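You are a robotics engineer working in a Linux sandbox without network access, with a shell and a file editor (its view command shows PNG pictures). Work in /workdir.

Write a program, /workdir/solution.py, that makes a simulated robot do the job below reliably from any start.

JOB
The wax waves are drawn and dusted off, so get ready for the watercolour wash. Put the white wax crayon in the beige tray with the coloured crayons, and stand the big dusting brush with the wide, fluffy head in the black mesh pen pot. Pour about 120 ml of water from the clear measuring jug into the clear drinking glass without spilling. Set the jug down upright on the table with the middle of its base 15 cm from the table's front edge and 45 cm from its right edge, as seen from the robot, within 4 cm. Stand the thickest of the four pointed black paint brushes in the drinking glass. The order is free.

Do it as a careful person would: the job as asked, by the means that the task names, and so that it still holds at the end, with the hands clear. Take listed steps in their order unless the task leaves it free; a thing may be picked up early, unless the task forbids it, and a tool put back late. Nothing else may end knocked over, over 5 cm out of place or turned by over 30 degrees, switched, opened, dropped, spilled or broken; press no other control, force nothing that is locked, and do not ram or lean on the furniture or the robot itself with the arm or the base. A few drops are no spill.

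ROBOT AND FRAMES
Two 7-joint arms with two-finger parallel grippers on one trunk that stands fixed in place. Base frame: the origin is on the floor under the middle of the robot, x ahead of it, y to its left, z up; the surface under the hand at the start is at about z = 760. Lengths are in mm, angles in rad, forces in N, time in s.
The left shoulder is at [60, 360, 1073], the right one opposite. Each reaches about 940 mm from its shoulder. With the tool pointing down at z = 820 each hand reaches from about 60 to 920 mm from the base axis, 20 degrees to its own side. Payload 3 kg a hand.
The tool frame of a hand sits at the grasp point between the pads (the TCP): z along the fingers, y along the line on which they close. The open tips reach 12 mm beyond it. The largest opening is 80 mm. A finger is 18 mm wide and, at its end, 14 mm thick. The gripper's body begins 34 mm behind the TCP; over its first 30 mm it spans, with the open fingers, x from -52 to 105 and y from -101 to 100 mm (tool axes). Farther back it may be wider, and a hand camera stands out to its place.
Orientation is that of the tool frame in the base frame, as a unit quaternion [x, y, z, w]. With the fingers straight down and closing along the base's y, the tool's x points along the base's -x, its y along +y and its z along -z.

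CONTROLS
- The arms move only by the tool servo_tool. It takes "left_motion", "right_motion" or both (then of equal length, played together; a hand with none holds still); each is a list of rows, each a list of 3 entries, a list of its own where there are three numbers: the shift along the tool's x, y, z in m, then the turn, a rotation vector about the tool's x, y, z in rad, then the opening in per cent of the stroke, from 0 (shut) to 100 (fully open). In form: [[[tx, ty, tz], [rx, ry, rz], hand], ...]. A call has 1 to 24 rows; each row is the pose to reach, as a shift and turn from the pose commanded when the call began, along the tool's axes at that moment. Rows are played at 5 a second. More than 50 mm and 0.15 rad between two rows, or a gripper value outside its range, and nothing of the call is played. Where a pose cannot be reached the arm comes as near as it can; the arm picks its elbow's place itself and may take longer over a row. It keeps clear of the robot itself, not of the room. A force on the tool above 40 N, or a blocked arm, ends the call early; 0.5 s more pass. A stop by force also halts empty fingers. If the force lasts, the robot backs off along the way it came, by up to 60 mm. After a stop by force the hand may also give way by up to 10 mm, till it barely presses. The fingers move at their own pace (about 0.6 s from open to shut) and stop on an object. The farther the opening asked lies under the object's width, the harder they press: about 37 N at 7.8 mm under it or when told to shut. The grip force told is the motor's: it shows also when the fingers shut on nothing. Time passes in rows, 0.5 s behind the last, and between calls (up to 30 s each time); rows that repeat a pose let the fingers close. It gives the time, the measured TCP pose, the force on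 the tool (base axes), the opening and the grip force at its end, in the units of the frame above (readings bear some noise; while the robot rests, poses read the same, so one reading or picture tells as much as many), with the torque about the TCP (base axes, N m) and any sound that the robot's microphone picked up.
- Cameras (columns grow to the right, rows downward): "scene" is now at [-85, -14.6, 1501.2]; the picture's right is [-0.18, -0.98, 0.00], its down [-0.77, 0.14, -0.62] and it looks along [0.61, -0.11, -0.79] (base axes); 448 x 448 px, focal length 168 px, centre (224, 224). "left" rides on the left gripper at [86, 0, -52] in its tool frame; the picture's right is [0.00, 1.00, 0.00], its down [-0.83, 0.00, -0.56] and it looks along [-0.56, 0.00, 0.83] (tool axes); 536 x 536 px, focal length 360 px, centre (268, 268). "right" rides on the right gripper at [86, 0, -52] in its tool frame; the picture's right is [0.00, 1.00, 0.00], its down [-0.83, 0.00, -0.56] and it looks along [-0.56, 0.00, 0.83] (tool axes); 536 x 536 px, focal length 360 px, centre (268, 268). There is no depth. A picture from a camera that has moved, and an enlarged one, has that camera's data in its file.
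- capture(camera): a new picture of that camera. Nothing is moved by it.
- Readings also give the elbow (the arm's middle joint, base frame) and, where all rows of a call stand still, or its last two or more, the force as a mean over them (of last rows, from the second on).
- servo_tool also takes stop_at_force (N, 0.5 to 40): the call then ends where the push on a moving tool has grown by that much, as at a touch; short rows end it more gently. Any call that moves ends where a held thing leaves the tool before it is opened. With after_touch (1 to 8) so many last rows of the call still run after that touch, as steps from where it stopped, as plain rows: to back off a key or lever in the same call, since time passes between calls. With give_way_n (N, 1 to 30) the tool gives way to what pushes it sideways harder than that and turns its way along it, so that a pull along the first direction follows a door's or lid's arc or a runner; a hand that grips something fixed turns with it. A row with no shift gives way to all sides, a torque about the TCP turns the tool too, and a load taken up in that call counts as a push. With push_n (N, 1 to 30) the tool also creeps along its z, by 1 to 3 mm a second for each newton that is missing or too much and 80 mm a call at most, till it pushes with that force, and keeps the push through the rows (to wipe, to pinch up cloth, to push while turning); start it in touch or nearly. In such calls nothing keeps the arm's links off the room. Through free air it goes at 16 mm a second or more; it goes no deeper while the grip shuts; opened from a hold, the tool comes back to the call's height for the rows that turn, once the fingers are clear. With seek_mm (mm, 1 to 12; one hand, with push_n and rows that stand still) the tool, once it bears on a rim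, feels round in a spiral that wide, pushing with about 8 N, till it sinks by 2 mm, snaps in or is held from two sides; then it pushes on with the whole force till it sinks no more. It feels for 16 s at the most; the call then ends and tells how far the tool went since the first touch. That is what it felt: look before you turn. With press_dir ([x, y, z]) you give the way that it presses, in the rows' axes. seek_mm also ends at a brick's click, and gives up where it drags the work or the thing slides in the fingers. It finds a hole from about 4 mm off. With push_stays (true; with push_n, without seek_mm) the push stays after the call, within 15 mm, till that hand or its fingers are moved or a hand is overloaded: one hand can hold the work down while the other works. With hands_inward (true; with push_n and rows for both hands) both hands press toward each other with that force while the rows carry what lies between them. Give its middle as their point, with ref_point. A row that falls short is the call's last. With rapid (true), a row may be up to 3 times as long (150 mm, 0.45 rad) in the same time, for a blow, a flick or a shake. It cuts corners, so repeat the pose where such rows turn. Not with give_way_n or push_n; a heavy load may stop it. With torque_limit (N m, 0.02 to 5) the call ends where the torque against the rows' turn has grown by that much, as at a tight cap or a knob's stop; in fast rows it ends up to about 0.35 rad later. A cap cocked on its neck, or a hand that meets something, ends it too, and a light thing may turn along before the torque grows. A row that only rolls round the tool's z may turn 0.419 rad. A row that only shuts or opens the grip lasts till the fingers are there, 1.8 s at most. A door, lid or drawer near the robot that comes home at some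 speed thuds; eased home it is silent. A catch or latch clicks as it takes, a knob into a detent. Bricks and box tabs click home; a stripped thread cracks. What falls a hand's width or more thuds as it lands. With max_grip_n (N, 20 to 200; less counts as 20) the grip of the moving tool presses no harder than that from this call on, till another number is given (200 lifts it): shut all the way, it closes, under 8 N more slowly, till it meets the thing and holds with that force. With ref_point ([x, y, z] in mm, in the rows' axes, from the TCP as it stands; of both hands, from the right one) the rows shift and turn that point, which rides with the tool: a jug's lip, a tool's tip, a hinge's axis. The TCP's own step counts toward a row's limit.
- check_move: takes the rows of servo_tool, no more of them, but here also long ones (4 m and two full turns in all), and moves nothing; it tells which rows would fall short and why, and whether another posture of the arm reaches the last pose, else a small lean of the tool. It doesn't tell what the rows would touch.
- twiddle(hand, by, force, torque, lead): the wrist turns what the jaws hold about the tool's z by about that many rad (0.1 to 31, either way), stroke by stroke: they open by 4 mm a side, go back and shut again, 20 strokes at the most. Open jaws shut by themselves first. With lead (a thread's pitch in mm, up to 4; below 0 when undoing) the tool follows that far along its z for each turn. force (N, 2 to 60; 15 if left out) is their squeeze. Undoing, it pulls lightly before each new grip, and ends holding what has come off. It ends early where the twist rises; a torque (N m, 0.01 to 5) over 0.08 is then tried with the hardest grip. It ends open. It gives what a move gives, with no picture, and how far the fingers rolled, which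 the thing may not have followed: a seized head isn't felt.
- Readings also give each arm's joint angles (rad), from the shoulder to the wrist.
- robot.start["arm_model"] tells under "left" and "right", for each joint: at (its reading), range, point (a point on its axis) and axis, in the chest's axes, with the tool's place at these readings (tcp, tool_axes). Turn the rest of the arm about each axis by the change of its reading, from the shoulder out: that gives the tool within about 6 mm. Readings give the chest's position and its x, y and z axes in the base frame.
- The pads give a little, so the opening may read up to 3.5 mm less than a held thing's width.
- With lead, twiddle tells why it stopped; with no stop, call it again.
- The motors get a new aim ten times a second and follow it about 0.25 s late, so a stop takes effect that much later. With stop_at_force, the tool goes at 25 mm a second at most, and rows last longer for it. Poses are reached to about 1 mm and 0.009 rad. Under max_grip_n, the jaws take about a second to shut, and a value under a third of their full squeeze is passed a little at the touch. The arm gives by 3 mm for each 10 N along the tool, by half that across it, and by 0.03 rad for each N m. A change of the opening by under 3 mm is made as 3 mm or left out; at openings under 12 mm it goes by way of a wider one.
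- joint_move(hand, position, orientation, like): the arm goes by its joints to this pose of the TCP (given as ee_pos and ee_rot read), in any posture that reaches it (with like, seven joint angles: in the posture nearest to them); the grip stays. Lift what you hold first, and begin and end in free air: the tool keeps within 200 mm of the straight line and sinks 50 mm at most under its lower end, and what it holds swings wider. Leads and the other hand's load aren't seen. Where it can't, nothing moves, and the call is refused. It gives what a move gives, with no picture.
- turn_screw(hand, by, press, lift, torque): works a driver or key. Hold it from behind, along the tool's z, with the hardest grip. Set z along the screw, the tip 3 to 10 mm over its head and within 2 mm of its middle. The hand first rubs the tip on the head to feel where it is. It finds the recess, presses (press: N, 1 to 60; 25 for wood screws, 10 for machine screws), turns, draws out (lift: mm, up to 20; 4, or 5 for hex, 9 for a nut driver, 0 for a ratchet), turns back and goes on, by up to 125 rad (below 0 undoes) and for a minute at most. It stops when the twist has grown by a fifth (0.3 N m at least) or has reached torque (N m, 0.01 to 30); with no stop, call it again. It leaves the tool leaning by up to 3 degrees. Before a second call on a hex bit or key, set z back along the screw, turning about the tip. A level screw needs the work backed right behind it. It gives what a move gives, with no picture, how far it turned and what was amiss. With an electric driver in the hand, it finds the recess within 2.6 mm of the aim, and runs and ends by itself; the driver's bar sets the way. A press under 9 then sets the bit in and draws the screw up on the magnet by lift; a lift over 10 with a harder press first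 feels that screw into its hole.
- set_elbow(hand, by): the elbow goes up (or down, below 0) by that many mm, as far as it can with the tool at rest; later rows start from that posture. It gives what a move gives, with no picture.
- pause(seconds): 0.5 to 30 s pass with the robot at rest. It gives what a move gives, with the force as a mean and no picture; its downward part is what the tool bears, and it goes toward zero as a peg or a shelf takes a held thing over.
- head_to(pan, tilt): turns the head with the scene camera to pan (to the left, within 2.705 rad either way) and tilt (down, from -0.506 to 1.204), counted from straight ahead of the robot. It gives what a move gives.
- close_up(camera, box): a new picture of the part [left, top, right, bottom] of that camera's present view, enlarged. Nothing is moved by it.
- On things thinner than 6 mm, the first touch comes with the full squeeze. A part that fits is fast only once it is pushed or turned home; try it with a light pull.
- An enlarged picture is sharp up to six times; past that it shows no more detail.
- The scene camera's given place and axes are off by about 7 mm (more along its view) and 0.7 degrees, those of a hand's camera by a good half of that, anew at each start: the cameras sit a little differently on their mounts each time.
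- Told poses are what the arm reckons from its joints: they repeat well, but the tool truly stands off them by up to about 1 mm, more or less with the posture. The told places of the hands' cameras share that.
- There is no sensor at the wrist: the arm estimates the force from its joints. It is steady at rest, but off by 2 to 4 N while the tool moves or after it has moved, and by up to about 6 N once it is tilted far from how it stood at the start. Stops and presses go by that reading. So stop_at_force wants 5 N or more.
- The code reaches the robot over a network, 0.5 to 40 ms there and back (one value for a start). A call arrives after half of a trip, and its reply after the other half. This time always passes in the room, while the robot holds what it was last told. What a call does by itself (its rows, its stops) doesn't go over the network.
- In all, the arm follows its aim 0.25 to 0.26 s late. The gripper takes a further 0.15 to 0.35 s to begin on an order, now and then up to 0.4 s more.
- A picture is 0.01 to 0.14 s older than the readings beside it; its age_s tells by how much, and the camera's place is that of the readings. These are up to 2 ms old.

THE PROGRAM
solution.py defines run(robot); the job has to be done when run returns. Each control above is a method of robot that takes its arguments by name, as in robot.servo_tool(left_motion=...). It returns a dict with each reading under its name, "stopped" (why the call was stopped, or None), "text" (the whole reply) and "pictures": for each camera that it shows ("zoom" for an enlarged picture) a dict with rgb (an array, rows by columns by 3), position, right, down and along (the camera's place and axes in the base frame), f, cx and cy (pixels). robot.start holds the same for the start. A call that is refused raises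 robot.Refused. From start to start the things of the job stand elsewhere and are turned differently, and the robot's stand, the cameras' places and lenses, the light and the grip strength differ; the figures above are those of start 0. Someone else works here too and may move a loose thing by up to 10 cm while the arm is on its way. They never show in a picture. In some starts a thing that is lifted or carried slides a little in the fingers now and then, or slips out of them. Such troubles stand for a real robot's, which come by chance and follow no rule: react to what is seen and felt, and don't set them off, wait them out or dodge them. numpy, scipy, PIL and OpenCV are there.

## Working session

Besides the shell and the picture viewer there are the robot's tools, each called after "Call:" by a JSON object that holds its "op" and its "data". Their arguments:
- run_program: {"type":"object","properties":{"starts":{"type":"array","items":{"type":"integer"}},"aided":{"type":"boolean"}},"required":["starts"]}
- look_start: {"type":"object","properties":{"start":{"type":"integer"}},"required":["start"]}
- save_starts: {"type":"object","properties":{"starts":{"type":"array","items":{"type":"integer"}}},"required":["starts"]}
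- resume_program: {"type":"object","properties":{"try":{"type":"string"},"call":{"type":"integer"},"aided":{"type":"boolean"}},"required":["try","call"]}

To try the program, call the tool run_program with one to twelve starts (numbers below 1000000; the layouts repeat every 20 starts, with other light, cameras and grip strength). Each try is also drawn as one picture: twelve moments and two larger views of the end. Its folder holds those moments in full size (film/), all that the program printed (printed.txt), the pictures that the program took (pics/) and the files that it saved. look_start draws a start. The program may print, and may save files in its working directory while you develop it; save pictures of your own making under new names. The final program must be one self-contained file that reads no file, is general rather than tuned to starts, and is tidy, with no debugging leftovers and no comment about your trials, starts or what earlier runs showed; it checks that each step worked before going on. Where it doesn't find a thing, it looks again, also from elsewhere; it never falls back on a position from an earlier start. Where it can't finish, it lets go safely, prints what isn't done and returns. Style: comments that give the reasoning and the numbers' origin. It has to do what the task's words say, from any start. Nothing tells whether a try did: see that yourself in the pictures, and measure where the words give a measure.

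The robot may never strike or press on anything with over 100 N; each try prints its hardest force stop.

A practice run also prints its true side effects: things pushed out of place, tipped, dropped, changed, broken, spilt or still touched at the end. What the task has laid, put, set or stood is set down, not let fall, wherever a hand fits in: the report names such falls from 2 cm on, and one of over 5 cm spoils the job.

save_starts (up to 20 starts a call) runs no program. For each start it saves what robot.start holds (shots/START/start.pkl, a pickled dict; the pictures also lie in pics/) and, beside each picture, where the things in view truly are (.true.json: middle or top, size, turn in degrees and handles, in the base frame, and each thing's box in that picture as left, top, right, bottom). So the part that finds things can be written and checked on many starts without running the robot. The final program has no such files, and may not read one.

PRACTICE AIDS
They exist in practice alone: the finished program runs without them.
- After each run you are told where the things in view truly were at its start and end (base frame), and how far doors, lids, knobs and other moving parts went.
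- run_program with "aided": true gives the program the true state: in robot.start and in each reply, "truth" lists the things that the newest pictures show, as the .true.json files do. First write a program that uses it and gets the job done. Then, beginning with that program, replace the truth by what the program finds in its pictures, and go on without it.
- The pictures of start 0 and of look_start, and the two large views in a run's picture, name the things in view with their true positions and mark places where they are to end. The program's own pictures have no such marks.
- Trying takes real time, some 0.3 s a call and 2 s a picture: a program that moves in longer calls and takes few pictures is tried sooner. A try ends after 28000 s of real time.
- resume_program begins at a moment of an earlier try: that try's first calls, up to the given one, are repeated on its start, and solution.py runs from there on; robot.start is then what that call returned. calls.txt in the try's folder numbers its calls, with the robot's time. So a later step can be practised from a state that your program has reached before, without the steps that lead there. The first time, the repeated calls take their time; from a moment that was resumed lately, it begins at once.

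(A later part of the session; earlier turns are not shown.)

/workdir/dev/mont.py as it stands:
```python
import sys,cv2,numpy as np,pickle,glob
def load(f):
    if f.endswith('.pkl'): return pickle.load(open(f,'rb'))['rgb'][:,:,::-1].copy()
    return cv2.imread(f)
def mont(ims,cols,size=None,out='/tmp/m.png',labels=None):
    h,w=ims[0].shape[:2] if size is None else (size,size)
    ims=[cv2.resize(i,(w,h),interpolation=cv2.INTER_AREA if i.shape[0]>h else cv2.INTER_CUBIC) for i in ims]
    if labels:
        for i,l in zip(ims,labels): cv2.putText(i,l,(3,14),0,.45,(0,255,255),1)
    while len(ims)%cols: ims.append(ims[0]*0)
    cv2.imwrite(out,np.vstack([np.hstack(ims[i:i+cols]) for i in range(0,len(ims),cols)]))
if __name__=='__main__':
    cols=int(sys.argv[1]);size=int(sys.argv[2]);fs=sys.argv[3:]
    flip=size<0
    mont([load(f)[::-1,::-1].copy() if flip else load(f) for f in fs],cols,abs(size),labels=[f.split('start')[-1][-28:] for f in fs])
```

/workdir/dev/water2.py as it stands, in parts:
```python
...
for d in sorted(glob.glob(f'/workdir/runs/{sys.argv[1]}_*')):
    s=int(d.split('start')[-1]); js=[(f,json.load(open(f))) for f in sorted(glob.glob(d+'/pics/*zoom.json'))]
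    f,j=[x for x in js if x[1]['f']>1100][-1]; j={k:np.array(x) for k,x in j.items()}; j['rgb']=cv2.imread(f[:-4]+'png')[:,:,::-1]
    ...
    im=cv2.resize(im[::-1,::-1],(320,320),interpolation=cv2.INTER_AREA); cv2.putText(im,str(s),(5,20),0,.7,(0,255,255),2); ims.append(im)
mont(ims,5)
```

Call:
{"op": "run_program", "data": {"starts": [300,301,302,303,304,305,306]}}

```text
start 300: the program ran to its end; ended at 414 s after 209 calls; force stops 0; side effects: none; picture: runs/043_start300/film.png
truly, at the start (base frame, mm): white wax crayon middle [786.0, 155.0, 768.0], turned 93.0 degrees; crayon tray top [469.0, 221.0, 762.0], turned 151.0 degrees; soft dusting brush middle [346.0, 239.0, 770.0], turned -92.0 degrees; pen pot top [590.0, 390.0, 764.0], turned -90.0 degrees; measuring jug middle [465.0, -300.0, 832.0], turned -87.0 degrees; brush glass middle [434.0, 66.0, 806.0], turned -30.0 degrees; front of the craft table top [455.0, 100.0, 760.0], turned -90.0 degrees; thick paint brush middle [632.0, 86.0, 766.0], turned 81.0 degrees; pen pot middle [590.0, 390.0, 809.0], turned -90.0 degrees; green wax crayon middle [485.0, 212.0, 766.0], turned -119.0 degrees; crayon tray middle [469.0, 221.0, 769.0], turned 151.0 degrees; blue wax crayon middle [495.0, 207.0, 766.0], turned -118.0 degrees; red wax crayon middle [505.0, 201.0, 766.0], turned -119.0 degrees; orange wax crayon middle [515.0, 195.0, 766.0], turned -118.0 degrees; yellow wax crayon middle [525.0, 190.0, 766.0], turned -119.0 degrees; mixing flap middle [668.0, -71.0, 771.0], turned to 180.0 degrees (shut 0.0, open 180.0)
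truly, at the end (base frame, mm): white wax crayon middle [442.0, 237.0, 766.0], turned 99.0 degrees; crayon tray top [469.0, 221.0, 762.0], turned 151.0 degrees; soft dusting brush middle [569.0, 390.0, 849.0], turned 180.0 degrees; pen pot top [590.0, 390.0, 764.0], turned -90.0 degrees; measuring jug middle [479.0, -213.0, 832.0], turned -57.0 degrees; brush glass middle [434.0, 66.0, 806.0], turned -30.0 degrees; thick paint brush middle [399.0, 54.0, 862.0], turned 18.0 degrees; pen pot middle [590.0, 390.0, 809.0], turned -90.0 degrees
truly, parts that move: mixing flap turns from 0 (shut) to 180 (open) degrees: 180 at the start, 180 to 180 on the way, 180 at the end; heat tool switch slides from 0 (shut) to 12 (open) mm: 0 at the start, 0 to 0 on the way, 0 at the end; pan clip slides from 0 (shut) to 1 (open) mm: -0.1 at the start, -0.1 to -0.1 on the way, -0.1 at the end
The glass holds about 126 ml.
The jug stands 152 mm from the front edge and 451 mm from the right one.
The jug stands 151 mm from the front edge and 450 mm from the right one.
All done.

start 301: the program ran to its end; ended at 449 s after 219 calls; force stops 0; side effects: none; picture: runs/043_start301/film.png
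truly, at the start (base frame, mm): white wax crayon middle [736.0, 105.0, 768.0], turned 93.0 degrees; crayon tray top [394.0, 397.0, 762.0], turned -124.0 degrees; soft dusting brush middle [313.0, -13.0, 770.0], turned 112.0 degrees; measuring jug middle [383.0, -194.0, 832.0], turned 5.0 degrees; brush glass middle [388.0, 224.0, 806.0], turned 85.0 degrees; front of the craft table top [405.0, 50.0, 760.0], turned -90.0 degrees; thick paint brush middle [535.0, 38.0, 766.0], turned -74.0 degrees; brush glass top [388.0, 224.0, 772.0], turned 85.0 degrees; mixing flap middle [618.0, -121.0, 771.0], turned to 180.0 degrees (shut 0.0, open 180.0); pen pot middle [540.0, 340.0, 809.0], turned -90.0 degrees; orange pan of yellow paint middle [665.0, -122.0, 766.0], turned -101.0 degrees; dark violet paint pan middle [669.0, -104.0, 766.0], turned -101.0 degrees; pink paint pan middle [661.0, -145.0, 766.0], turned -101.0 degrees; crimson paint pan middle [673.0, -83.0, 766.0], turned -101.0 degrees; dark indigo paint pan middle [658.0, -161.0, 766.0], turned -101.0 degrees; brown paint pan middle [655.0, -177.0, 766.0], turned -101.0 degrees
truly, at the end (base frame, mm): white wax crayon middle [381.0, 367.0, 766.0], turned 108.0 degrees; crayon tray top [394.0, 397.0, 762.0], turned -124.0 degrees; soft dusting brush middle [557.0, 352.0, 849.0], turned 33.0 degrees; measuring jug middle [435.0, -253.0, 832.0], turned -28.0 degrees; brush glass middle [388.0, 224.0, 806.0], turned 85.0 degrees; front of the craft table top [405.0, 50.0, 760.0], turned -90.0 degrees; thick paint brush middle [352.0, 226.0, 862.0], turned -2.0 degrees; yellow wax crayon middle [430.0, 450.0, 766.0], turned -34.0 degrees; orange wax crayon middle [423.0, 441.0, 766.0], turned -33.0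 degrees; red wax crayon middle [417.0, 431.0, 766.0], turned -34.0 degrees; blue wax crayon middle [410.0, 421.0, 766.0], turned -33.0 degrees; green wax crayon middle [404.0, 412.0, 766.0], turned -34.0 degrees; crayon tray middle [394.0, 397.0, 769.0], turned -124.0 degrees; pen pot middle [540.0, 340.0, 809.0], turned -90.0 degrees; roll of paper tape middle [595.0, -460.0, 766.0], turned -90.0 degrees
truly, parts that move: mixing flap turns from 0 (shut) to 180 (open) degrees: 180 at the start, 180 to 180 on the way, 180 at the end; heat tool switch slides from 0 (shut) to 12 (open) mm: 0 at the start, 0 to 0 on the way, 0 at the end
The glass holds about 124 ml.
The jug stands 152 mm from the front edge and 449 mm from the right one.
The jug stands 153 mm from the front edge and 450 mm from the right one.
All done.

start 302: the program ran to its end; ended at 701 s after 340 calls; force stops 0; side effects: jug tipped; spilled 257 ml or g; spilled 5 ml, which were soaked up; something was spilt; picture: runs/043_start302/film.png
truly, at the start (base frame, mm): white wax crayon middle [786.0, 105.0, 768.0], turned 93.0 degrees; crayon tray top [510.0, 157.0, 762.0], turned -79.0 degrees; soft dusting brush middle [381.0, 286.0, 770.0], turned 91.0 degrees; pen pot top [590.0, 340.0, 764.0], turned -90.0 degrees; measuring jug middle [502.0, -166.0, 832.0], turned -113.0 degrees; brush glass middle [354.0, 86.0, 806.0], turned -6.0 degrees; front of the craft table top [455.0, 50.0, 760.0], turned -90.0 degrees; thick paint brush middle [605.0, 130.0, 766.0], turned 86.0 degrees; pen pot middle [590.0, 340.0, 809.0], turned -90.0 degrees; yellow wax crayon middle [498.0, 220.0, 766.0], turned 11.0 degrees; mixing flap middle [668.0, -121.0, 771.0], turned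 to 180.0 degrees (shut 0.0, open 180.0); orange wax crayon middle [500.0, 209.0, 766.0], turned 12.0 degrees; red wax crayon middle [502.0, 197.0, 766.0], turned 11.0 degrees; blue wax crayon middle [504.0, 186.0, 766.0], turned 12.0 degrees; green wax crayon middle [507.0, 175.0, 766.0], turned 11.0 degrees; brown paint pan middle [705.0, -177.0, 766.0], turned -101.0 degrees
truly, at the end (base frame, mm): white wax crayon middle [524.0, 128.0, 766.0], turned 48.0 degrees; crayon tray top [514.0, 159.0, 762.0], turned -79.0 degrees; soft dusting brush middle [572.0, 348.0, 850.0], turned 162.0 degrees; pen pot top [590.0, 340.0, 764.0], turned -90.0 degrees; measuring jug middle [441.0, 80.0, 836.0], turned -35.0 degrees; brush glass middle [344.0, 85.0, 806.0], turned -12.0 degrees
truly, parts that move: mixing flap turns from 0 (shut) to 180 (open) degrees: 180 at the start, 180 to 180 on the way, 180 at the end; watercolour tin lid turns from 0 (shut) to 180 (open) degrees: 180 at the start, 180 to 180 on the way, 180 at the end; heat tool switch slides from 0 (shut) to 12 (open) mm: 0 at the start, 0 to 0 on the way, 0 at the end
Trouble: the jug slipped out of the fingers.
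Trouble: the jug is nowhere to be seen.
Trouble: the jug is nowhere to be seen.
Not done: pour the water and set the jug down at its place.

start 303: the program ran to its end; ended at 538 s after 258 calls; force stops 0; side effects: none; picture: runs/043_start303/film.png
truly, at the start (base frame, mm): white wax crayon middle [736.0, 5.0, 768.0], turned 93.0 degrees; crayon tray top [344.0, 272.0, 762.0], turned -69.0 degrees; soft dusting brush middle [347.0, -41.0, 770.0], turned 68.0 degrees; pen pot top [528.0, 253.0, 764.0], turned -165.0 degrees; measuring jug middle [393.0, -295.0, 832.0], turned 72.0 degrees; brush glass middle [477.0, -46.0, 806.0], turned 32.0 degrees; front of the craft table top [405.0, -50.0, 760.0], turned -90.0 degrees; thick paint brush middle [562.0, -9.0, 766.0], turned -86.0 degrees; pen pot middle [528.0, 253.0, 809.0], turned -165.0 degrees; fine paint brush middle [672.0, 173.0, 763.0], turned 4.0 degrees; thin paint brush middle [692.0, 165.0, 764.0], turned 7.0 degrees; mixing flap middle [618.0, -221.0, 771.0], turned to 180.0 degrees (shut 0.0, open 180.0); medium paint brush middle [701.0, 184.0, 765.0], turned 0.0 degrees; pink paint pan middle [661.0, -245.0, 766.0], turned -101.0 degrees; narrow brush towel middle [711.0, 178.0, 760.0], its own corners [[596.0, 216.0, 760.0], [598.0, 136.0, 760.0], [827.0, 141.0, 762.0], [825.0, 220.0, 761.0]], 100% lying open; dark indigo paint pan middle [658.0, -261.0, 766.0], turned -101.0 degrees
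truly, at the end (base frame, mm): white wax crayon middle [352.0, 244.0, 766.0], turned -17.0 degrees; crayon tray top [344.0, 272.0, 762.0], turned -69.0 degrees; soft dusting brush middle [508.0, 258.0, 849.0], turned 165.0 degrees; measuring jug middle [431.0, -358.0, 832.0], turned -53.0 degrees; brush glass middle [477.0, -46.0, 806.0], turned 32.0 degrees; front of the craft table top [405.0, -50.0, 760.0], turned -90.0 degrees; thick paint brush middle [440.0, -51.0, 862.0], turned 5.0 degrees; roll of paper tape middle [595.0, -560.0, 766.0], turned -90.0 degrees
truly, parts that move: mixing flap turns from 0 (shut) to 180 (open) degrees: 180 at the start, 180 to 180 on the way, 180 at the end; pan clip slides from 0 (shut) to 1 (open) mm: -0.1 at the start, -0.1 to -0.1 on the way, -0.1 at the end; watercolour tin lid turns from 0 (shut) to 180 (open) degrees: 180 at the start, 180 to 180 on the way, 180 at the end
The glass holds about 121 ml.
The jug stands 150 mm from the front edge and 448 mm from the right one.
Trouble: the thick paint brush slipped out of the fingers.
The jug stands 154 mm from the front edge and 452 mm from the right one.
All done.

start 304: the program ran to its end; ended at 422 s after 210 calls; force stops 0; side effects: none; picture: runs/043_start304/film.png
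truly, at the start (base frame, mm): white wax crayon middle [686.0, 55.0, 768.0], turned 93.0 degrees; crayon tray top [346.0, 40.0, 762.0], turned -40.0 degrees; soft dusting brush middle [329.0, 284.0, 770.0], turned -12.0 degrees; pen pot top [475.0, 401.0, 764.0], turned 104.0 degrees; measuring jug middle [430.0, -230.0, 832.0], turned -155.0 degrees; brush glass middle [261.0, -115.0, 806.0], turned 106.0 degrees; front of the craft table top [355.0, 0.0, 760.0], turned -90.0 degrees; thick paint brush middle [537.0, 67.0, 766.0], turned 73.0 degrees; pen pot middle [475.0, 401.0, 809.0], turned 104.0 degrees; brown paint pan middle [605.0, -227.0, 766.0], turned -101.0 degrees; dark green paint pan middle [640.0, -232.0, 766.0], turned -101.0 degrees; dark indigo paint pan middle [608.0, -211.0, 766.0], turned -101.0 degrees; red paint pan middle [643.0, -212.0, 766.0], turned -101.0 degrees; pink paint pan middle [611.0, -195.0, 766.0], turned -101.0 degrees; fine paint brush middle [622.0, 224.0, 763.0], turned 4.0 degrees; mixing flap middle [568.0, -171.0, 771.0], turned to 180.0 degrees (shut 0.0, open 180.0)
truly, at the end (base frame, mm): white wax crayon middle [370.0, 22.0, 766.0], turned 87.0 degrees; crayon tray top [346.0, 40.0, 762.0], turned -40.0 degrees; soft dusting brush middle [455.0, 401.0, 849.0], turned -180.0 degrees; pen pot top [475.0, 401.0, 764.0], turned 105.0 degrees; measuring jug middle [385.0, -303.0, 832.0], turned -27.0 degrees; brush glass middle [261.0, -115.0, 806.0], turned 106.0 degrees; front of the craft table top [355.0, 0.0, 760.0], turned -90.0 degrees; thick paint brush middle [227.0, -130.0, 862.0], turned 26.0 degrees; pen pot middle [475.0, 401.0, 809.0], turned 105.0 degrees; roll of paper tape middle [545.0,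 -510.0, 766.0], turned -90.0 degrees; heat tool switch middle [669.0, -603.0, 815.0], slid to 0.0 (shut 0.0, open 12.0); flat greeting card middle [590.0, 530.0, 760.0], turned -93.0 degrees
truly, parts that move: mixing flap turns from 0 (shut) to 180 (open) degrees: 180 at the start, 180 to 180 on the way, 180 at the end; heat tool switch slides from 0 (shut) to 12 (open) mm: 0 at the start, 0 to 0 on the way, 0 at the end; watercolour tin lid turns from 0 (shut) to 180 (open) degrees: 180 at the start, 180 to 180 on the way, 180 at the end
The glass holds about 120 ml.
The jug stands 152 mm from the front edge and 449 mm from the right one.
The jug stands 151 mm from the front edge and 451 mm from the right one.
All done.

start 305: the program ran to its end; ended at 526 s after 259 calls; force stops 0; side effects: none; picture: runs/043_start305/film.png
truly, at the start (base frame, mm): white wax crayon middle [786.0, 5.0, 768.0], turned 93.0 degrees; crayon tray top [447.0, 237.0, 762.0], turned 66.0 degrees; soft dusting brush middle [362.0, 15.0, 770.0], turned 104.0 degrees; pen pot top [590.0, 240.0, 764.0], turned -90.0 degrees; measuring jug middle [413.0, -336.0, 832.0], turned -39.0 degrees; brush glass middle [481.0, -13.0, 806.0], turned 151.0 degrees; front of the craft table top [455.0, -50.0, 760.0], turned -90.0 degrees; thick paint brush middle [603.0, -34.0, 766.0], turned 75.0 degrees; pen pot middle [590.0, 240.0, 809.0], turned -90.0 degrees; blue wax crayon middle [435.0, 210.0, 766.0], turned 158.0 degrees; red wax crayon middle [431.0, 199.0, 766.0], turned 156.0 degrees; green wax crayon middle [440.0, 220.0, 766.0], turned 156.0 degrees; orange wax crayon middle [426.0, 189.0, 766.0], turned 158.0 degrees; yellow wax crayon middle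 [421.0, 178.0, 766.0], turned 156.0 degrees; crayon tray middle [447.0, 237.0, 769.0], turned 66.0 degrees; mixing flap middle [668.0, -221.0, 771.0], turned to 180.0 degrees (shut 0.0, open 180.0)
truly, at the end (base frame, mm): crayon tray top [447.0, 237.0, 762.0], turned 66.0 degrees; soft dusting brush middle [569.0, 243.0, 849.0], turned 165.0 degrees; measuring jug middle [485.0, -356.0, 832.0], turned -28.0 degrees; brush glass middle [481.0, -13.0, 806.0], turned 151.0 degrees; front of the craft table top [455.0, -50.0, 760.0], turned -90.0 degrees; thick paint brush middle [444.0, -11.0, 861.0], turned -3.0 degrees
truly, parts that move: mixing flap turns from 0 (shut) to 180 (open) degrees: 180 at the start, 180 to 180 on the way, 180 at the end
The glass holds about 120 ml.
The jug stands 153 mm from the front edge and 447 mm from the right one.
Trouble: the thick paint brush slipped out of the fingers.
The jug stands 152 mm from the front edge and 446 mm from the right one.
All done.

start 306: the program ran to its end; ended at 442 s after 216 calls; force stops 0; side effects: none; picture: runs/043_start306/film.png
truly, at the start (base frame, mm): white wax crayon middle [736.0, 55.0, 768.0], turned 93.0 degrees; crayon tray top [471.0, 125.0, 762.0], turned 80.0 degrees; soft dusting brush middle [310.0, 237.0, 770.0], turned 73.0 degrees; pen pot top [540.0, 290.0, 764.0], turned -90.0 degrees; measuring jug middle [476.0, -374.0, 832.0], turned 6.0 degrees; brush glass middle [491.0, -71.0, 806.0], turned -146.0 degrees; front of the craft table top [405.0, 0.0, 760.0], turned -90.0 degrees; thick paint brush middle [570.0, 99.0, 766.0], turned -90.0 degrees; brush glass top [491.0, -71.0, 772.0], turned -146.0 degrees; pen pot middle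 [540.0, 290.0, 809.0], turned -90.0 degrees; fine paint brush middle [672.0, 223.0, 763.0], turned 4.0 degrees; crayon tray middle [471.0, 125.0, 769.0], turned 80.0 degrees; green wax crayon middle [468.0, 107.0, 766.0], turned 170.0 degrees; thin paint brush middle [692.0, 215.0, 764.0], turned 7.0 degrees; blue wax crayon middle [466.0, 96.0, 766.0], turned 172.0 degrees; medium paint brush middle [701.0, 234.0, 765.0], turned 0.0 degrees
truly, at the end (base frame, mm): white wax crayon middle [473.0, 157.0, 766.0], turned 132.0 degrees; crayon tray top [471.0, 125.0, 762.0], turned 80.0 degrees; soft dusting brush middle [519.0, 290.0, 849.0], turned -180.0 degrees; measuring jug middle [433.0, -305.0, 832.0], turned -28.0 degrees; brush glass middle [491.0, -71.0, 806.0], turned -146.0 degrees; front of the craft table top [405.0, 0.0, 760.0], turned -90.0 degrees; thick paint brush middle [454.0, -75.0, 862.0], turned -1.0 degrees; roll of paper tape middle [595.0, -510.0, 766.0], turned -90.0 degrees
truly, parts that move: mixing flap turns from 0 (shut) to 180 (open) degrees: 180 at the start, 180 to 180 on the way, 180 at the end; heat tool switch slides from 0 (shut) to 12 (open) mm: 0 at the start, 0 to 0 on the way, 0 at the end; watercolour tin lid turns from 0 (shut) to 180 (open) degrees: 180 at the start, 180 to 180 on the way, 180 at the end; pan clip slides from 0 (shut) to 1 (open) mm: -0.1 at the start, -0.1 to -0.1 on the way, -0.1 at the end
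The glass holds about 125 ml.
The jug stands 153 mm from the front edge and 450 mm from the right one.
The jug stands 151 mm from the front edge and 452 mm from the right one.
All done.
```

```bash
cd /workdir; cmp solution.py dev/final_candidate.py && echo same; for d in runs/043_*; do echo $d $(stat -c %y $d/pics/000_left.png $d/film.png | cut -c12-19); done; ls runs/043_start302/pics/*.png | xargs -n1 basename | tr '\n' ' '; sed -n 95,135p runs/043_start302/calls.txt | tr '\n' ';'
```

```text
same
runs/043_start300 00:00:00 00:00:00
runs/043_start301 00:00:00 00:00:00
runs/043_start302 00:00:00 00:00:00
runs/043_start303 00:00:00 00:00:00
runs/043_start304 00:00:00 00:00:00
runs/043_start305 00:00:00 00:00:00
runs/043_start306 00:00:00 00:00:00
000_left.png 000_right.png 000_scene.png 003_left.png 006_right.png 010_right.png 013_right.png 017_left.png 022_left.png 026_left.png 035_left.png 043_left.png 047_left.png 055_zoom.png 056_left.png 062_zoom.png 068_left.png 069_zoom.png 081_right.png 082_left.png 088_left.png 100_zoom.png 108_zoom.png 112_zoom.png 124_left.png 125_right.png 130_left.png 140_zoom.png 143_zoom.png 146_zoom.png 148_zoom.png 149_zoom.png 151_zoom.png 153_zoom.png 155_zoom.png 157_zoom.png 160_zoom.png 162_zoom.png 164_zoom.png 166_zoom.png 168_zoom.png 178_zoom.png 183_zoom.png 187_zoom.png 194_left.png 198_right.png 201_right.png 204_right.png 207_left.png 211_left.png 215_left.png 220_zoom.png 225_zoom.png 228_zoom.png 236_right.png 237_left.png 242_zoom.png 247_zoom.png 250_zoom.png 258_left.png 261_right.png 264_right.png 267_right.png 270_left.png 274_left.png 278_left.png 283_zoom.png 288_zoom.png 291_zoom.png 296_right.png 297_left.png 304_left.png 313_zoom.png 316_zoom.png 322_zoom.png 326_zoom.png 333_zoom.png 338_zoom.png 342_zoom.png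 349_left.png 352_right.png 355_right.png 358_right.png 361_left.png 365_left.png 368_left.png 375_zoom.png 379_zoom.png 382_zoom.png 95 210.6 s check_move;96 214.7 s servo_tool;97 216.8 s servo_tool;98 216.9 s check_move;99 221.4 s servo_tool;100 221.4 s capture;101 222.4 s capture;102 223.2 s servo_tool;103 227.1 s servo_tool;104 229.2 s servo_tool;105 229.3 s capture;106 232.4 s servo_tool;107 234.2 s servo_tool;108 234.6 s check_move;109 239.1 s servo_tool;110 239.5 s check_move;111 244.6 s servo_tool;112 245.1 s check_move;113 250.0 s servo_tool;114 250.0 s close_up;115 253.4 s servo_tool;116 255.3 s servo_tool;117 255.3 s close_up;118 257.6 s servo_tool;119 257.6 s close_up;120 261.1 s servo_tool;121 261.1 s close_up;122 261.6 s close_up;123 263.5 s servo_tool;124 263.5 s close_up;125 265.3 s servo_tool;126 265.3 s close_up;127 267.0 s servo_tool;128 267.1 s close_up;129 268.8 s servo_tool;130 268.8 s close_up;131 271.7 s servo_tool;132 271.7 s close_up;133 274.5 s servo_tool;134 274.5 s close_up;135 277.3 s servo_tool;
```

```bash
cd /workdir/dev; P=../runs/043_start302/pics; python mont.py 3 -440 $P/149_zoom.png $P/164_zoom.png $P/166_zoom.png $P/168_zoom.png $P/178_zoom.png $P/183_zoom.png; sed -n 135,150p ../runs/043_start302/calls.txt | tr '\n' ';'; uptime; ps aux --sort=-%cpu | head -4 | cut -c1-150; free -m
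```

```text
135 277.3 s servo_tool;136 277.4 s close_up;137 280.1 s servo_tool;138 280.1 s close_up;139 282.9 s servo_tool;140 282.9 s close_up;141 284.5 s servo_tool;142 285.6 s servo_tool;143 287.7 s servo_tool;144 287.8 s check_move;145 292.7 s servo_tool;146 295.0 s servo_tool;147 295.1 s check_move;148 298.8 s servo_tool;149 298.8 s close_up;150 300.1 s check_move; 21:40:41 up 21:12,  0 users,  load average: 0.00, 0.00, 0.00
USER       PID %CPU %MEM    VSZ   RSS TTY      STAT START   TIME COMMAND
root         1  0.5  0.3  68048 15116 ?        S<Ll 00:28   6:21 /process_api --firecracker-init --addr 0.0.0.0:2024 --max-ws-buffer-size 32768 --bloc
root      4712  0.4  0.0      0     0 ?        I    21:21   0:04 [kdamond.0]
               total        used        free      shared  buff/cache   available
Mem:            3984         410        3498          13         328        3574
Swap:              0           0           0
```

View /tmp/m.png

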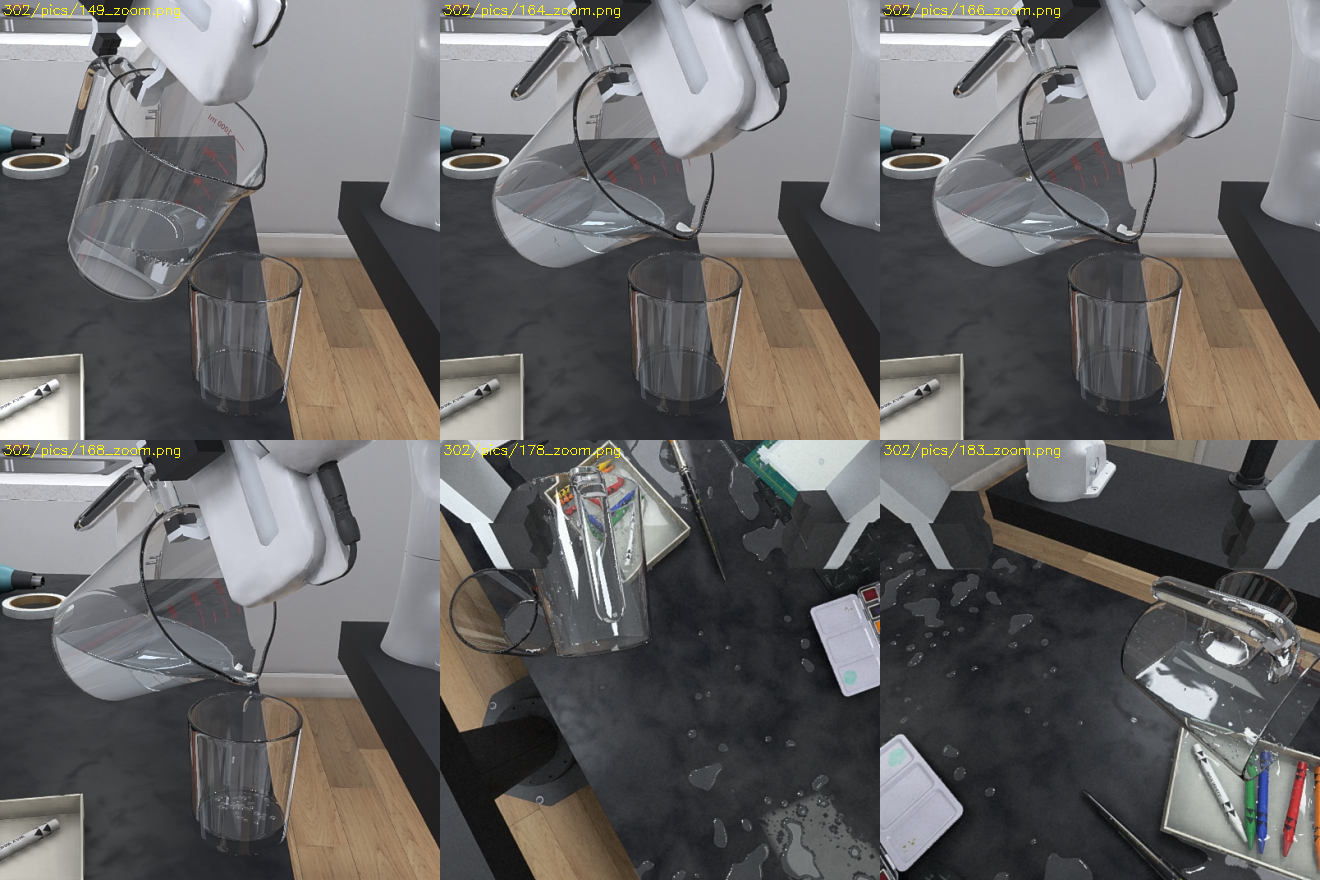

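Call:
{"op": "run_program", "data": {"starts": [307,308,309]}}

```text
start 307: the program ran to its end; ended at 428 s after 216 calls; force stops 0; side effects: none; picture: runs/044_start307/film.png
truly, at the start (base frame, mm): white wax crayon middle [736.0, 155.0, 768.0], turned 93.0 degrees; crayon tray top [468.0, 276.0, 762.0], turned -99.0 degrees; soft dusting brush middle [297.0, 120.0, 770.0], turned -84.0 degrees; pen pot top [529.0, 434.0, 764.0], turned 86.0 degrees; measuring jug middle [384.0, -183.0, 832.0], turned 170.0 degrees; brush glass middle [443.0, 85.0, 806.0], turned -166.0 degrees; front of the craft table top [405.0, 100.0, 760.0], turned -90.0 degrees; thick paint brush middle [569.0, 70.0, 766.0], turned -105.0 degrees; pen pot middle [529.0, 434.0, 809.0], turned 86.0 degrees; yellow wax crayon middle [478.0, 339.0, 766.0], turned -9.0 degrees; orange wax crayon middle [476.0, 328.0, 766.0], turned -8.0 degrees; red wax crayon middle [474.0, 316.0, 766.0], turned -9.0 degrees; blue wax crayon middle [473.0, 305.0, 766.0], turned -8.0 degrees; green wax crayon middle [471.0, 294.0, 766.0], turned -9.0 degrees; crayon tray middle [468.0, 276.0, 769.0], turned -99.0 degrees; fine paint brush middle [672.0, 323.0, 763.0], turned 4.0 degrees
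truly, at the end (base frame, mm): white wax crayon middle [462.0, 247.0, 766.0], turned 133.0 degrees; crayon tray top [468.0, 276.0, 762.0], turned -99.0 degrees; soft dusting brush middle [509.0, 436.0, 849.0], turned 177.0 degrees; pen pot top [529.0, 434.0, 764.0], turned 86.0 degrees; measuring jug middle [422.0, -212.0, 832.0], turned -92.0 degrees; brush glass middle [443.0, 85.0, 806.0], turned -166.0 degrees; front of the craft table top [405.0, 100.0, 760.0], turned -90.0 degrees; thick paint brush middle [407.0, 92.0, 862.0], turned -9.0 degrees; pen pot middle [529.0, 434.0, 809.0], turned 86.0 degrees; yellow wax crayon middle [478.0, 339.0, 766.0], turned -9.0 degrees
truly, parts that move: mixing flap turns from 0 (shut) to 180 (open) degrees: 180 at the start, 180 to 180 on the way, 180 at the end; heat tool switch slides from 0 (shut) to 12 (open) mm: 0 at the start, 0 to 0 on the way, 0 at the end; pan clip slides from 0 (shut) to 1 (open) mm: -0.1 at the start, -0.1 to -0.1 on the way, -0.1 at the end
The glass holds about 121 ml.
The jug stands 151 mm from the front edge and 447 mm from the right one.
The jug stands 153 mm from the front edge and 452 mm from the right one.
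All done.

start 308: the program ran to its end; ended at 417 s after 210 calls; force stops 0; side effects: none; picture: runs/044_start308/film.png
truly, at the start (base frame, mm): white wax crayon middle [736.0, 5.0, 768.0], turned 93.0 degrees; crayon tray top [358.0, 276.0, 762.0], turned 104.0 degrees; soft dusting brush middle [297.0, 52.0, 770.0], turned 87.0 degrees; pen pot top [538.0, 339.0, 764.0], turned -175.0 degrees; measuring jug middle [379.0, -411.0, 832.0], turned 85.0 degrees; brush glass middle [432.0, -79.0, 806.0], turned 32.0 degrees; front of the craft table top [405.0, -50.0, 760.0], turned -90.0 degrees; thick paint brush middle [541.0, -125.0, 766.0], turned -75.0 degrees; brush glass top [432.0, -79.0, 772.0], turned 32.0 degrees; mixing flap middle [618.0, -221.0, 771.0], turned to 180.0 degrees (shut 0.0, open 180.0); brown paint pan middle [655.0, -277.0, 766.0], turned -101.0 degrees; dark indigo paint pan middle [658.0, -261.0, 766.0], turned -101.0 degrees; pink paint pan middle [661.0, -245.0, 766.0], turned -101.0 degrees; orange pan of yellow paint middle [665.0, -223.0, 766.0], turned -101.0 degrees; dark violet paint pan middle [669.0, -204.0, 766.0], turned -101.0 degrees; watercolour tin middle [681.0, -233.0, 766.0], turned -101.0 degrees
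truly, at the end (base frame, mm): white wax crayon middle [351.0, 302.0, 766.0], turned 52.0 degrees; crayon tray top [358.0, 276.0, 762.0], turned 104.0 degrees; soft dusting brush middle [517.0, 337.0, 849.0], turned -178.0 degrees; pen pot top [538.0, 339.0, 764.0], turned -175.0 degrees; measuring jug middle [430.0, -358.0, 832.0], turned -63.0 degrees; brush glass middle [432.0, -79.0, 806.0], turned 32.0 degrees; front of the craft table top [405.0, -50.0, 760.0], turned -90.0 degrees; thick paint brush middle [395.0, -84.0, 862.0], turned 2.0 degrees; roll of paper tape middle [595.0, -560.0, 766.0], turned -90.0 degrees; pen pot middle [538.0, 339.0, 809.0], turned -175.0 degrees
truly, parts that move: mixing flap turns from 0 (shut) to 180 (open) degrees: 180 at the start, 163.9 to 180 on the way, 180 at the end; pan clip slides from 0 (shut) to 1 (open) mm: -0.1 at the start, -0.1 to -0.1 on the way, -0.1 at the end; watercolour tin lid turns from 0 (shut) to 180 (open) degrees: 180 at the start, 180 to 180 on the way, 180 at the end; heat tool switch slides from 0 (shut) to 12 (open) mm: 0 at the start, 0 to 0 on the way, 0 at the end
The glass holds about 121 ml.
The jug stands 150 mm from the front edge and 450 mm from the right one.
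The jug stands 153 mm from the front edge and 451 mm from the right one.
All done.

start 309: the program ran to its end; ended at 536 s after 275 calls; force stops 0; side effects: none; picture: runs/044_start309/film.png
truly, at the start (base frame, mm): white wax crayon middle [736.0, 155.0, 768.0], turned 93.0 degrees; crayon tray top [415.0, 419.0, 762.0], turned 87.0 degrees; soft dusting brush middle [330.0, 180.0, 770.0], turned -90.0 degrees; pen pot top [531.0, 349.0, 764.0], turned 96.0 degrees; measuring jug middle [488.0, -207.0, 832.0], turned 44.0 degrees; brush glass middle [411.0, 65.0, 806.0], turned 18.0 degrees; front of the craft table top [405.0, 100.0, 760.0], turned -90.0 degrees; thick paint brush middle [552.0, 49.0, 766.0], turned 81.0 degrees; mixing flap middle [618.0, -71.0, 771.0], turned to 180.0 degrees (shut 0.0, open 180.0); brown paint pan middle [655.0, -127.0, 766.0], turned -101.0 degrees; dark indigo paint pan middle [658.0, -111.0, 766.0], turned -101.0 degrees; pink paint pan middle [661.0, -95.0, 766.0], turned -101.0 degrees; orange pan of yellow paint middle [665.0, -73.0, 766.0], turned -101.0 degrees; dark green paint pan middle [690.0, -132.0, 766.0], turned -101.0 degrees; red paint pan middle [693.0, -112.0, 766.0], turned -101.0 degrees; olive pan of lemon paint middle [697.0, -96.0, 766.0], turned -101.0 degrees
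truly, at the end (base frame, mm): white wax crayon middle [417.0, 447.0, 766.0], turned 140.0 degrees; crayon tray top [415.0, 419.0, 762.0], turned 87.0 degrees; soft dusting brush middle [512.0, 357.0, 849.0], turned 161.0 degrees; pen pot top [531.0, 349.0, 764.0], turned 96.0 degrees; measuring jug middle [429.0, -211.0, 832.0], turned -58.0 degrees; brush glass middle [411.0, 63.0, 806.0], turned 18.0 degrees; front of the craft table top [405.0, 100.0, 760.0], turned -90.0 degrees; thick paint brush middle [374.0, 68.0, 862.0], turned -4.0 degrees; brush glass top [411.0, 63.0, 772.0], turned 18.0 degrees; crayon tray middle [415.0, 419.0, 769.0], turned 87.0 degrees; green wax crayon middle [414.0, 401.0, 766.0], turned 177.0 degrees; blue wax crayon middle [414.0, 389.0, 766.0], turned 178.0 degrees; red wax crayon middle [413.0, 378.0, 766.0], turned 177.0 degrees; pen pot middle [531.0, 349.0, 809.0], turned 96.0 degrees; orange wax crayon middle [413.0, 366.0, 766.0], turned 178.0 degrees; yellow wax crayon middle [412.0, 355.0, 766.0], turned 177.0 degrees
truly, parts that move: mixing flap turns from 0 (shut) to 180 (open) degrees: 180 at the start, 180 to 180 on the way, 180 at the end; heat tool switch slides from 0 (shut) to 12 (open) mm: 0 at the start, 0 to 0 on the way, 0 at the end; watercolour tin lid turns from 0 (shut) to 180 (open) degrees: 180 at the start, 180 to 180 on the way, 180 at the end; pan clip slides from 0 (shut) to 1 (open) mm: -0.1 at the start, -0.1 to -0.1 on the way, -0.1 at the end
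Trouble: the dusting brush slipped out of the fingers.
The glass holds about 117 ml.
The jug stands 151 mm from the front edge and 450 mm from the right one.
Trouble: the thick paint brush has been moved.
The jug stands 153 mm from the front edge and 451 mm from the right one.
All done.
```

```bash
cd /workdir/dev
python - <<'E'
import numpy as np
for s,(x,y,a,fx,fy) in {300:(479,-213,-57,455,100),301:(435,-253,-28,405,50),303:(431,-358,-53,405,-50),304:(385,-303,-27,355,0),305:(485,-356,-28,455,-50),306:(433,-305,-28,405,0),307:(422,-212,-92,405,100),308:(430,-358,-63,405,-50),309:(429,-211,-58,405,100)}.items():
    a=np.radians(a); print(s,'jug off goal',round(float(np.hypot(x-14.5*np.cos(a)-fx-15,y-14.5*np.sin(a)-fy+300)),1))
E
sed -e "s/^    s=int(d.split('start')\[-1\]);/    if d.endswith('302'): continue\n    s=int(d.split('start')[-1]);/" -e "s#^mont(ims,5)#f=sorted(x for x in glob.glob('/workdir/runs/043_start305/pics/0[67]*_left.png'))[0]; print(f); ims.append(cv2.resize(cv2.imread(f),(320,320))); mont(ims,5)#" water2.py > water3.py
python water3.py '04[34]' "{300:(434,66),301:(388,224),303:(477,-46),304:(261,-115),305:(481,-13),306:(491,-71),307:(443,85),308:(432,-79),309:(411,65)}"; cmp ../solution.py final_candidate.py && echo same; awk 'length>120' ../solution.py | wc -l; grep -n -i -E "#.*(start [0-9]|trial|earlier run|debug)" ../solution.py
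```

```text
300 jug off goal 1.4
301 jug off goal 4.4
303 jug off goal 4.2
304 jug off goal 4.1
305 jug off goal 2.3
306 jug off goal 1.8
307 jug off goal 3.5
308 jug off goal 6.0
309 jug off goal 1.8
300 126
301 125
303 119
304 121
305 122
306 126
307 121
308 121
309 120
/workdir/runs/043_start305/pics/070_left.png
same
0
```

View /tmp/m.png

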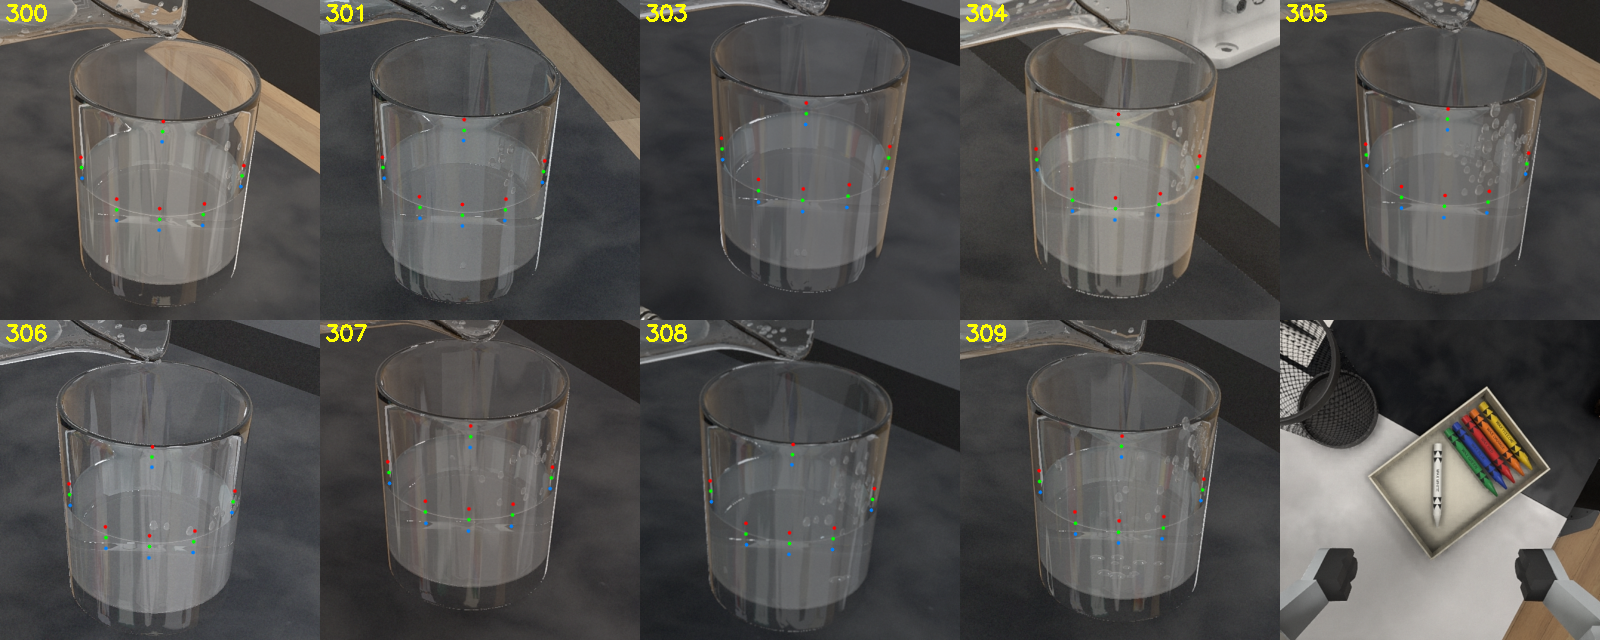

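View /workdir/runs/043_start305/film.png

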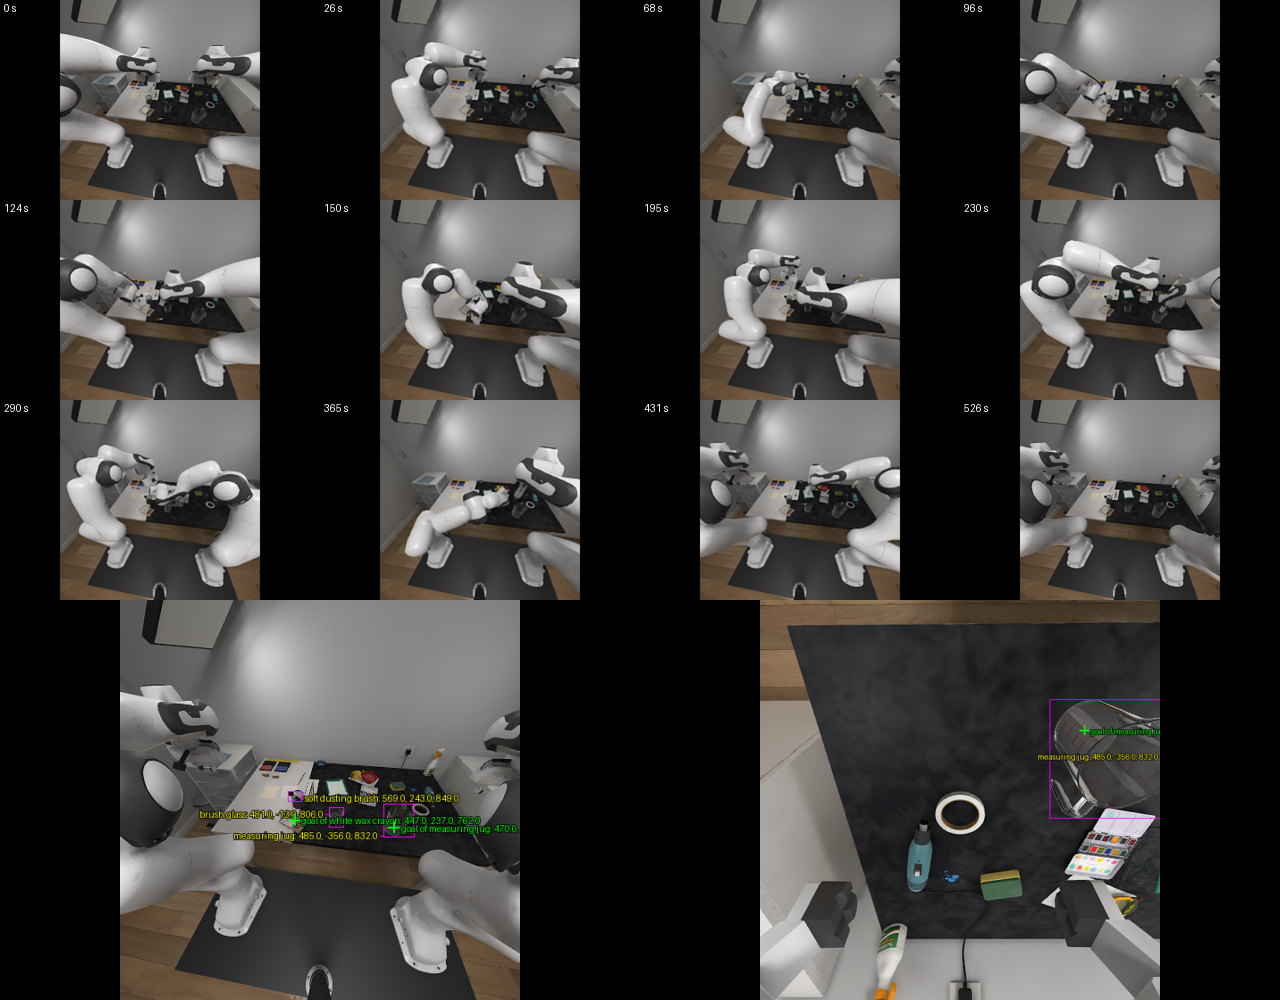

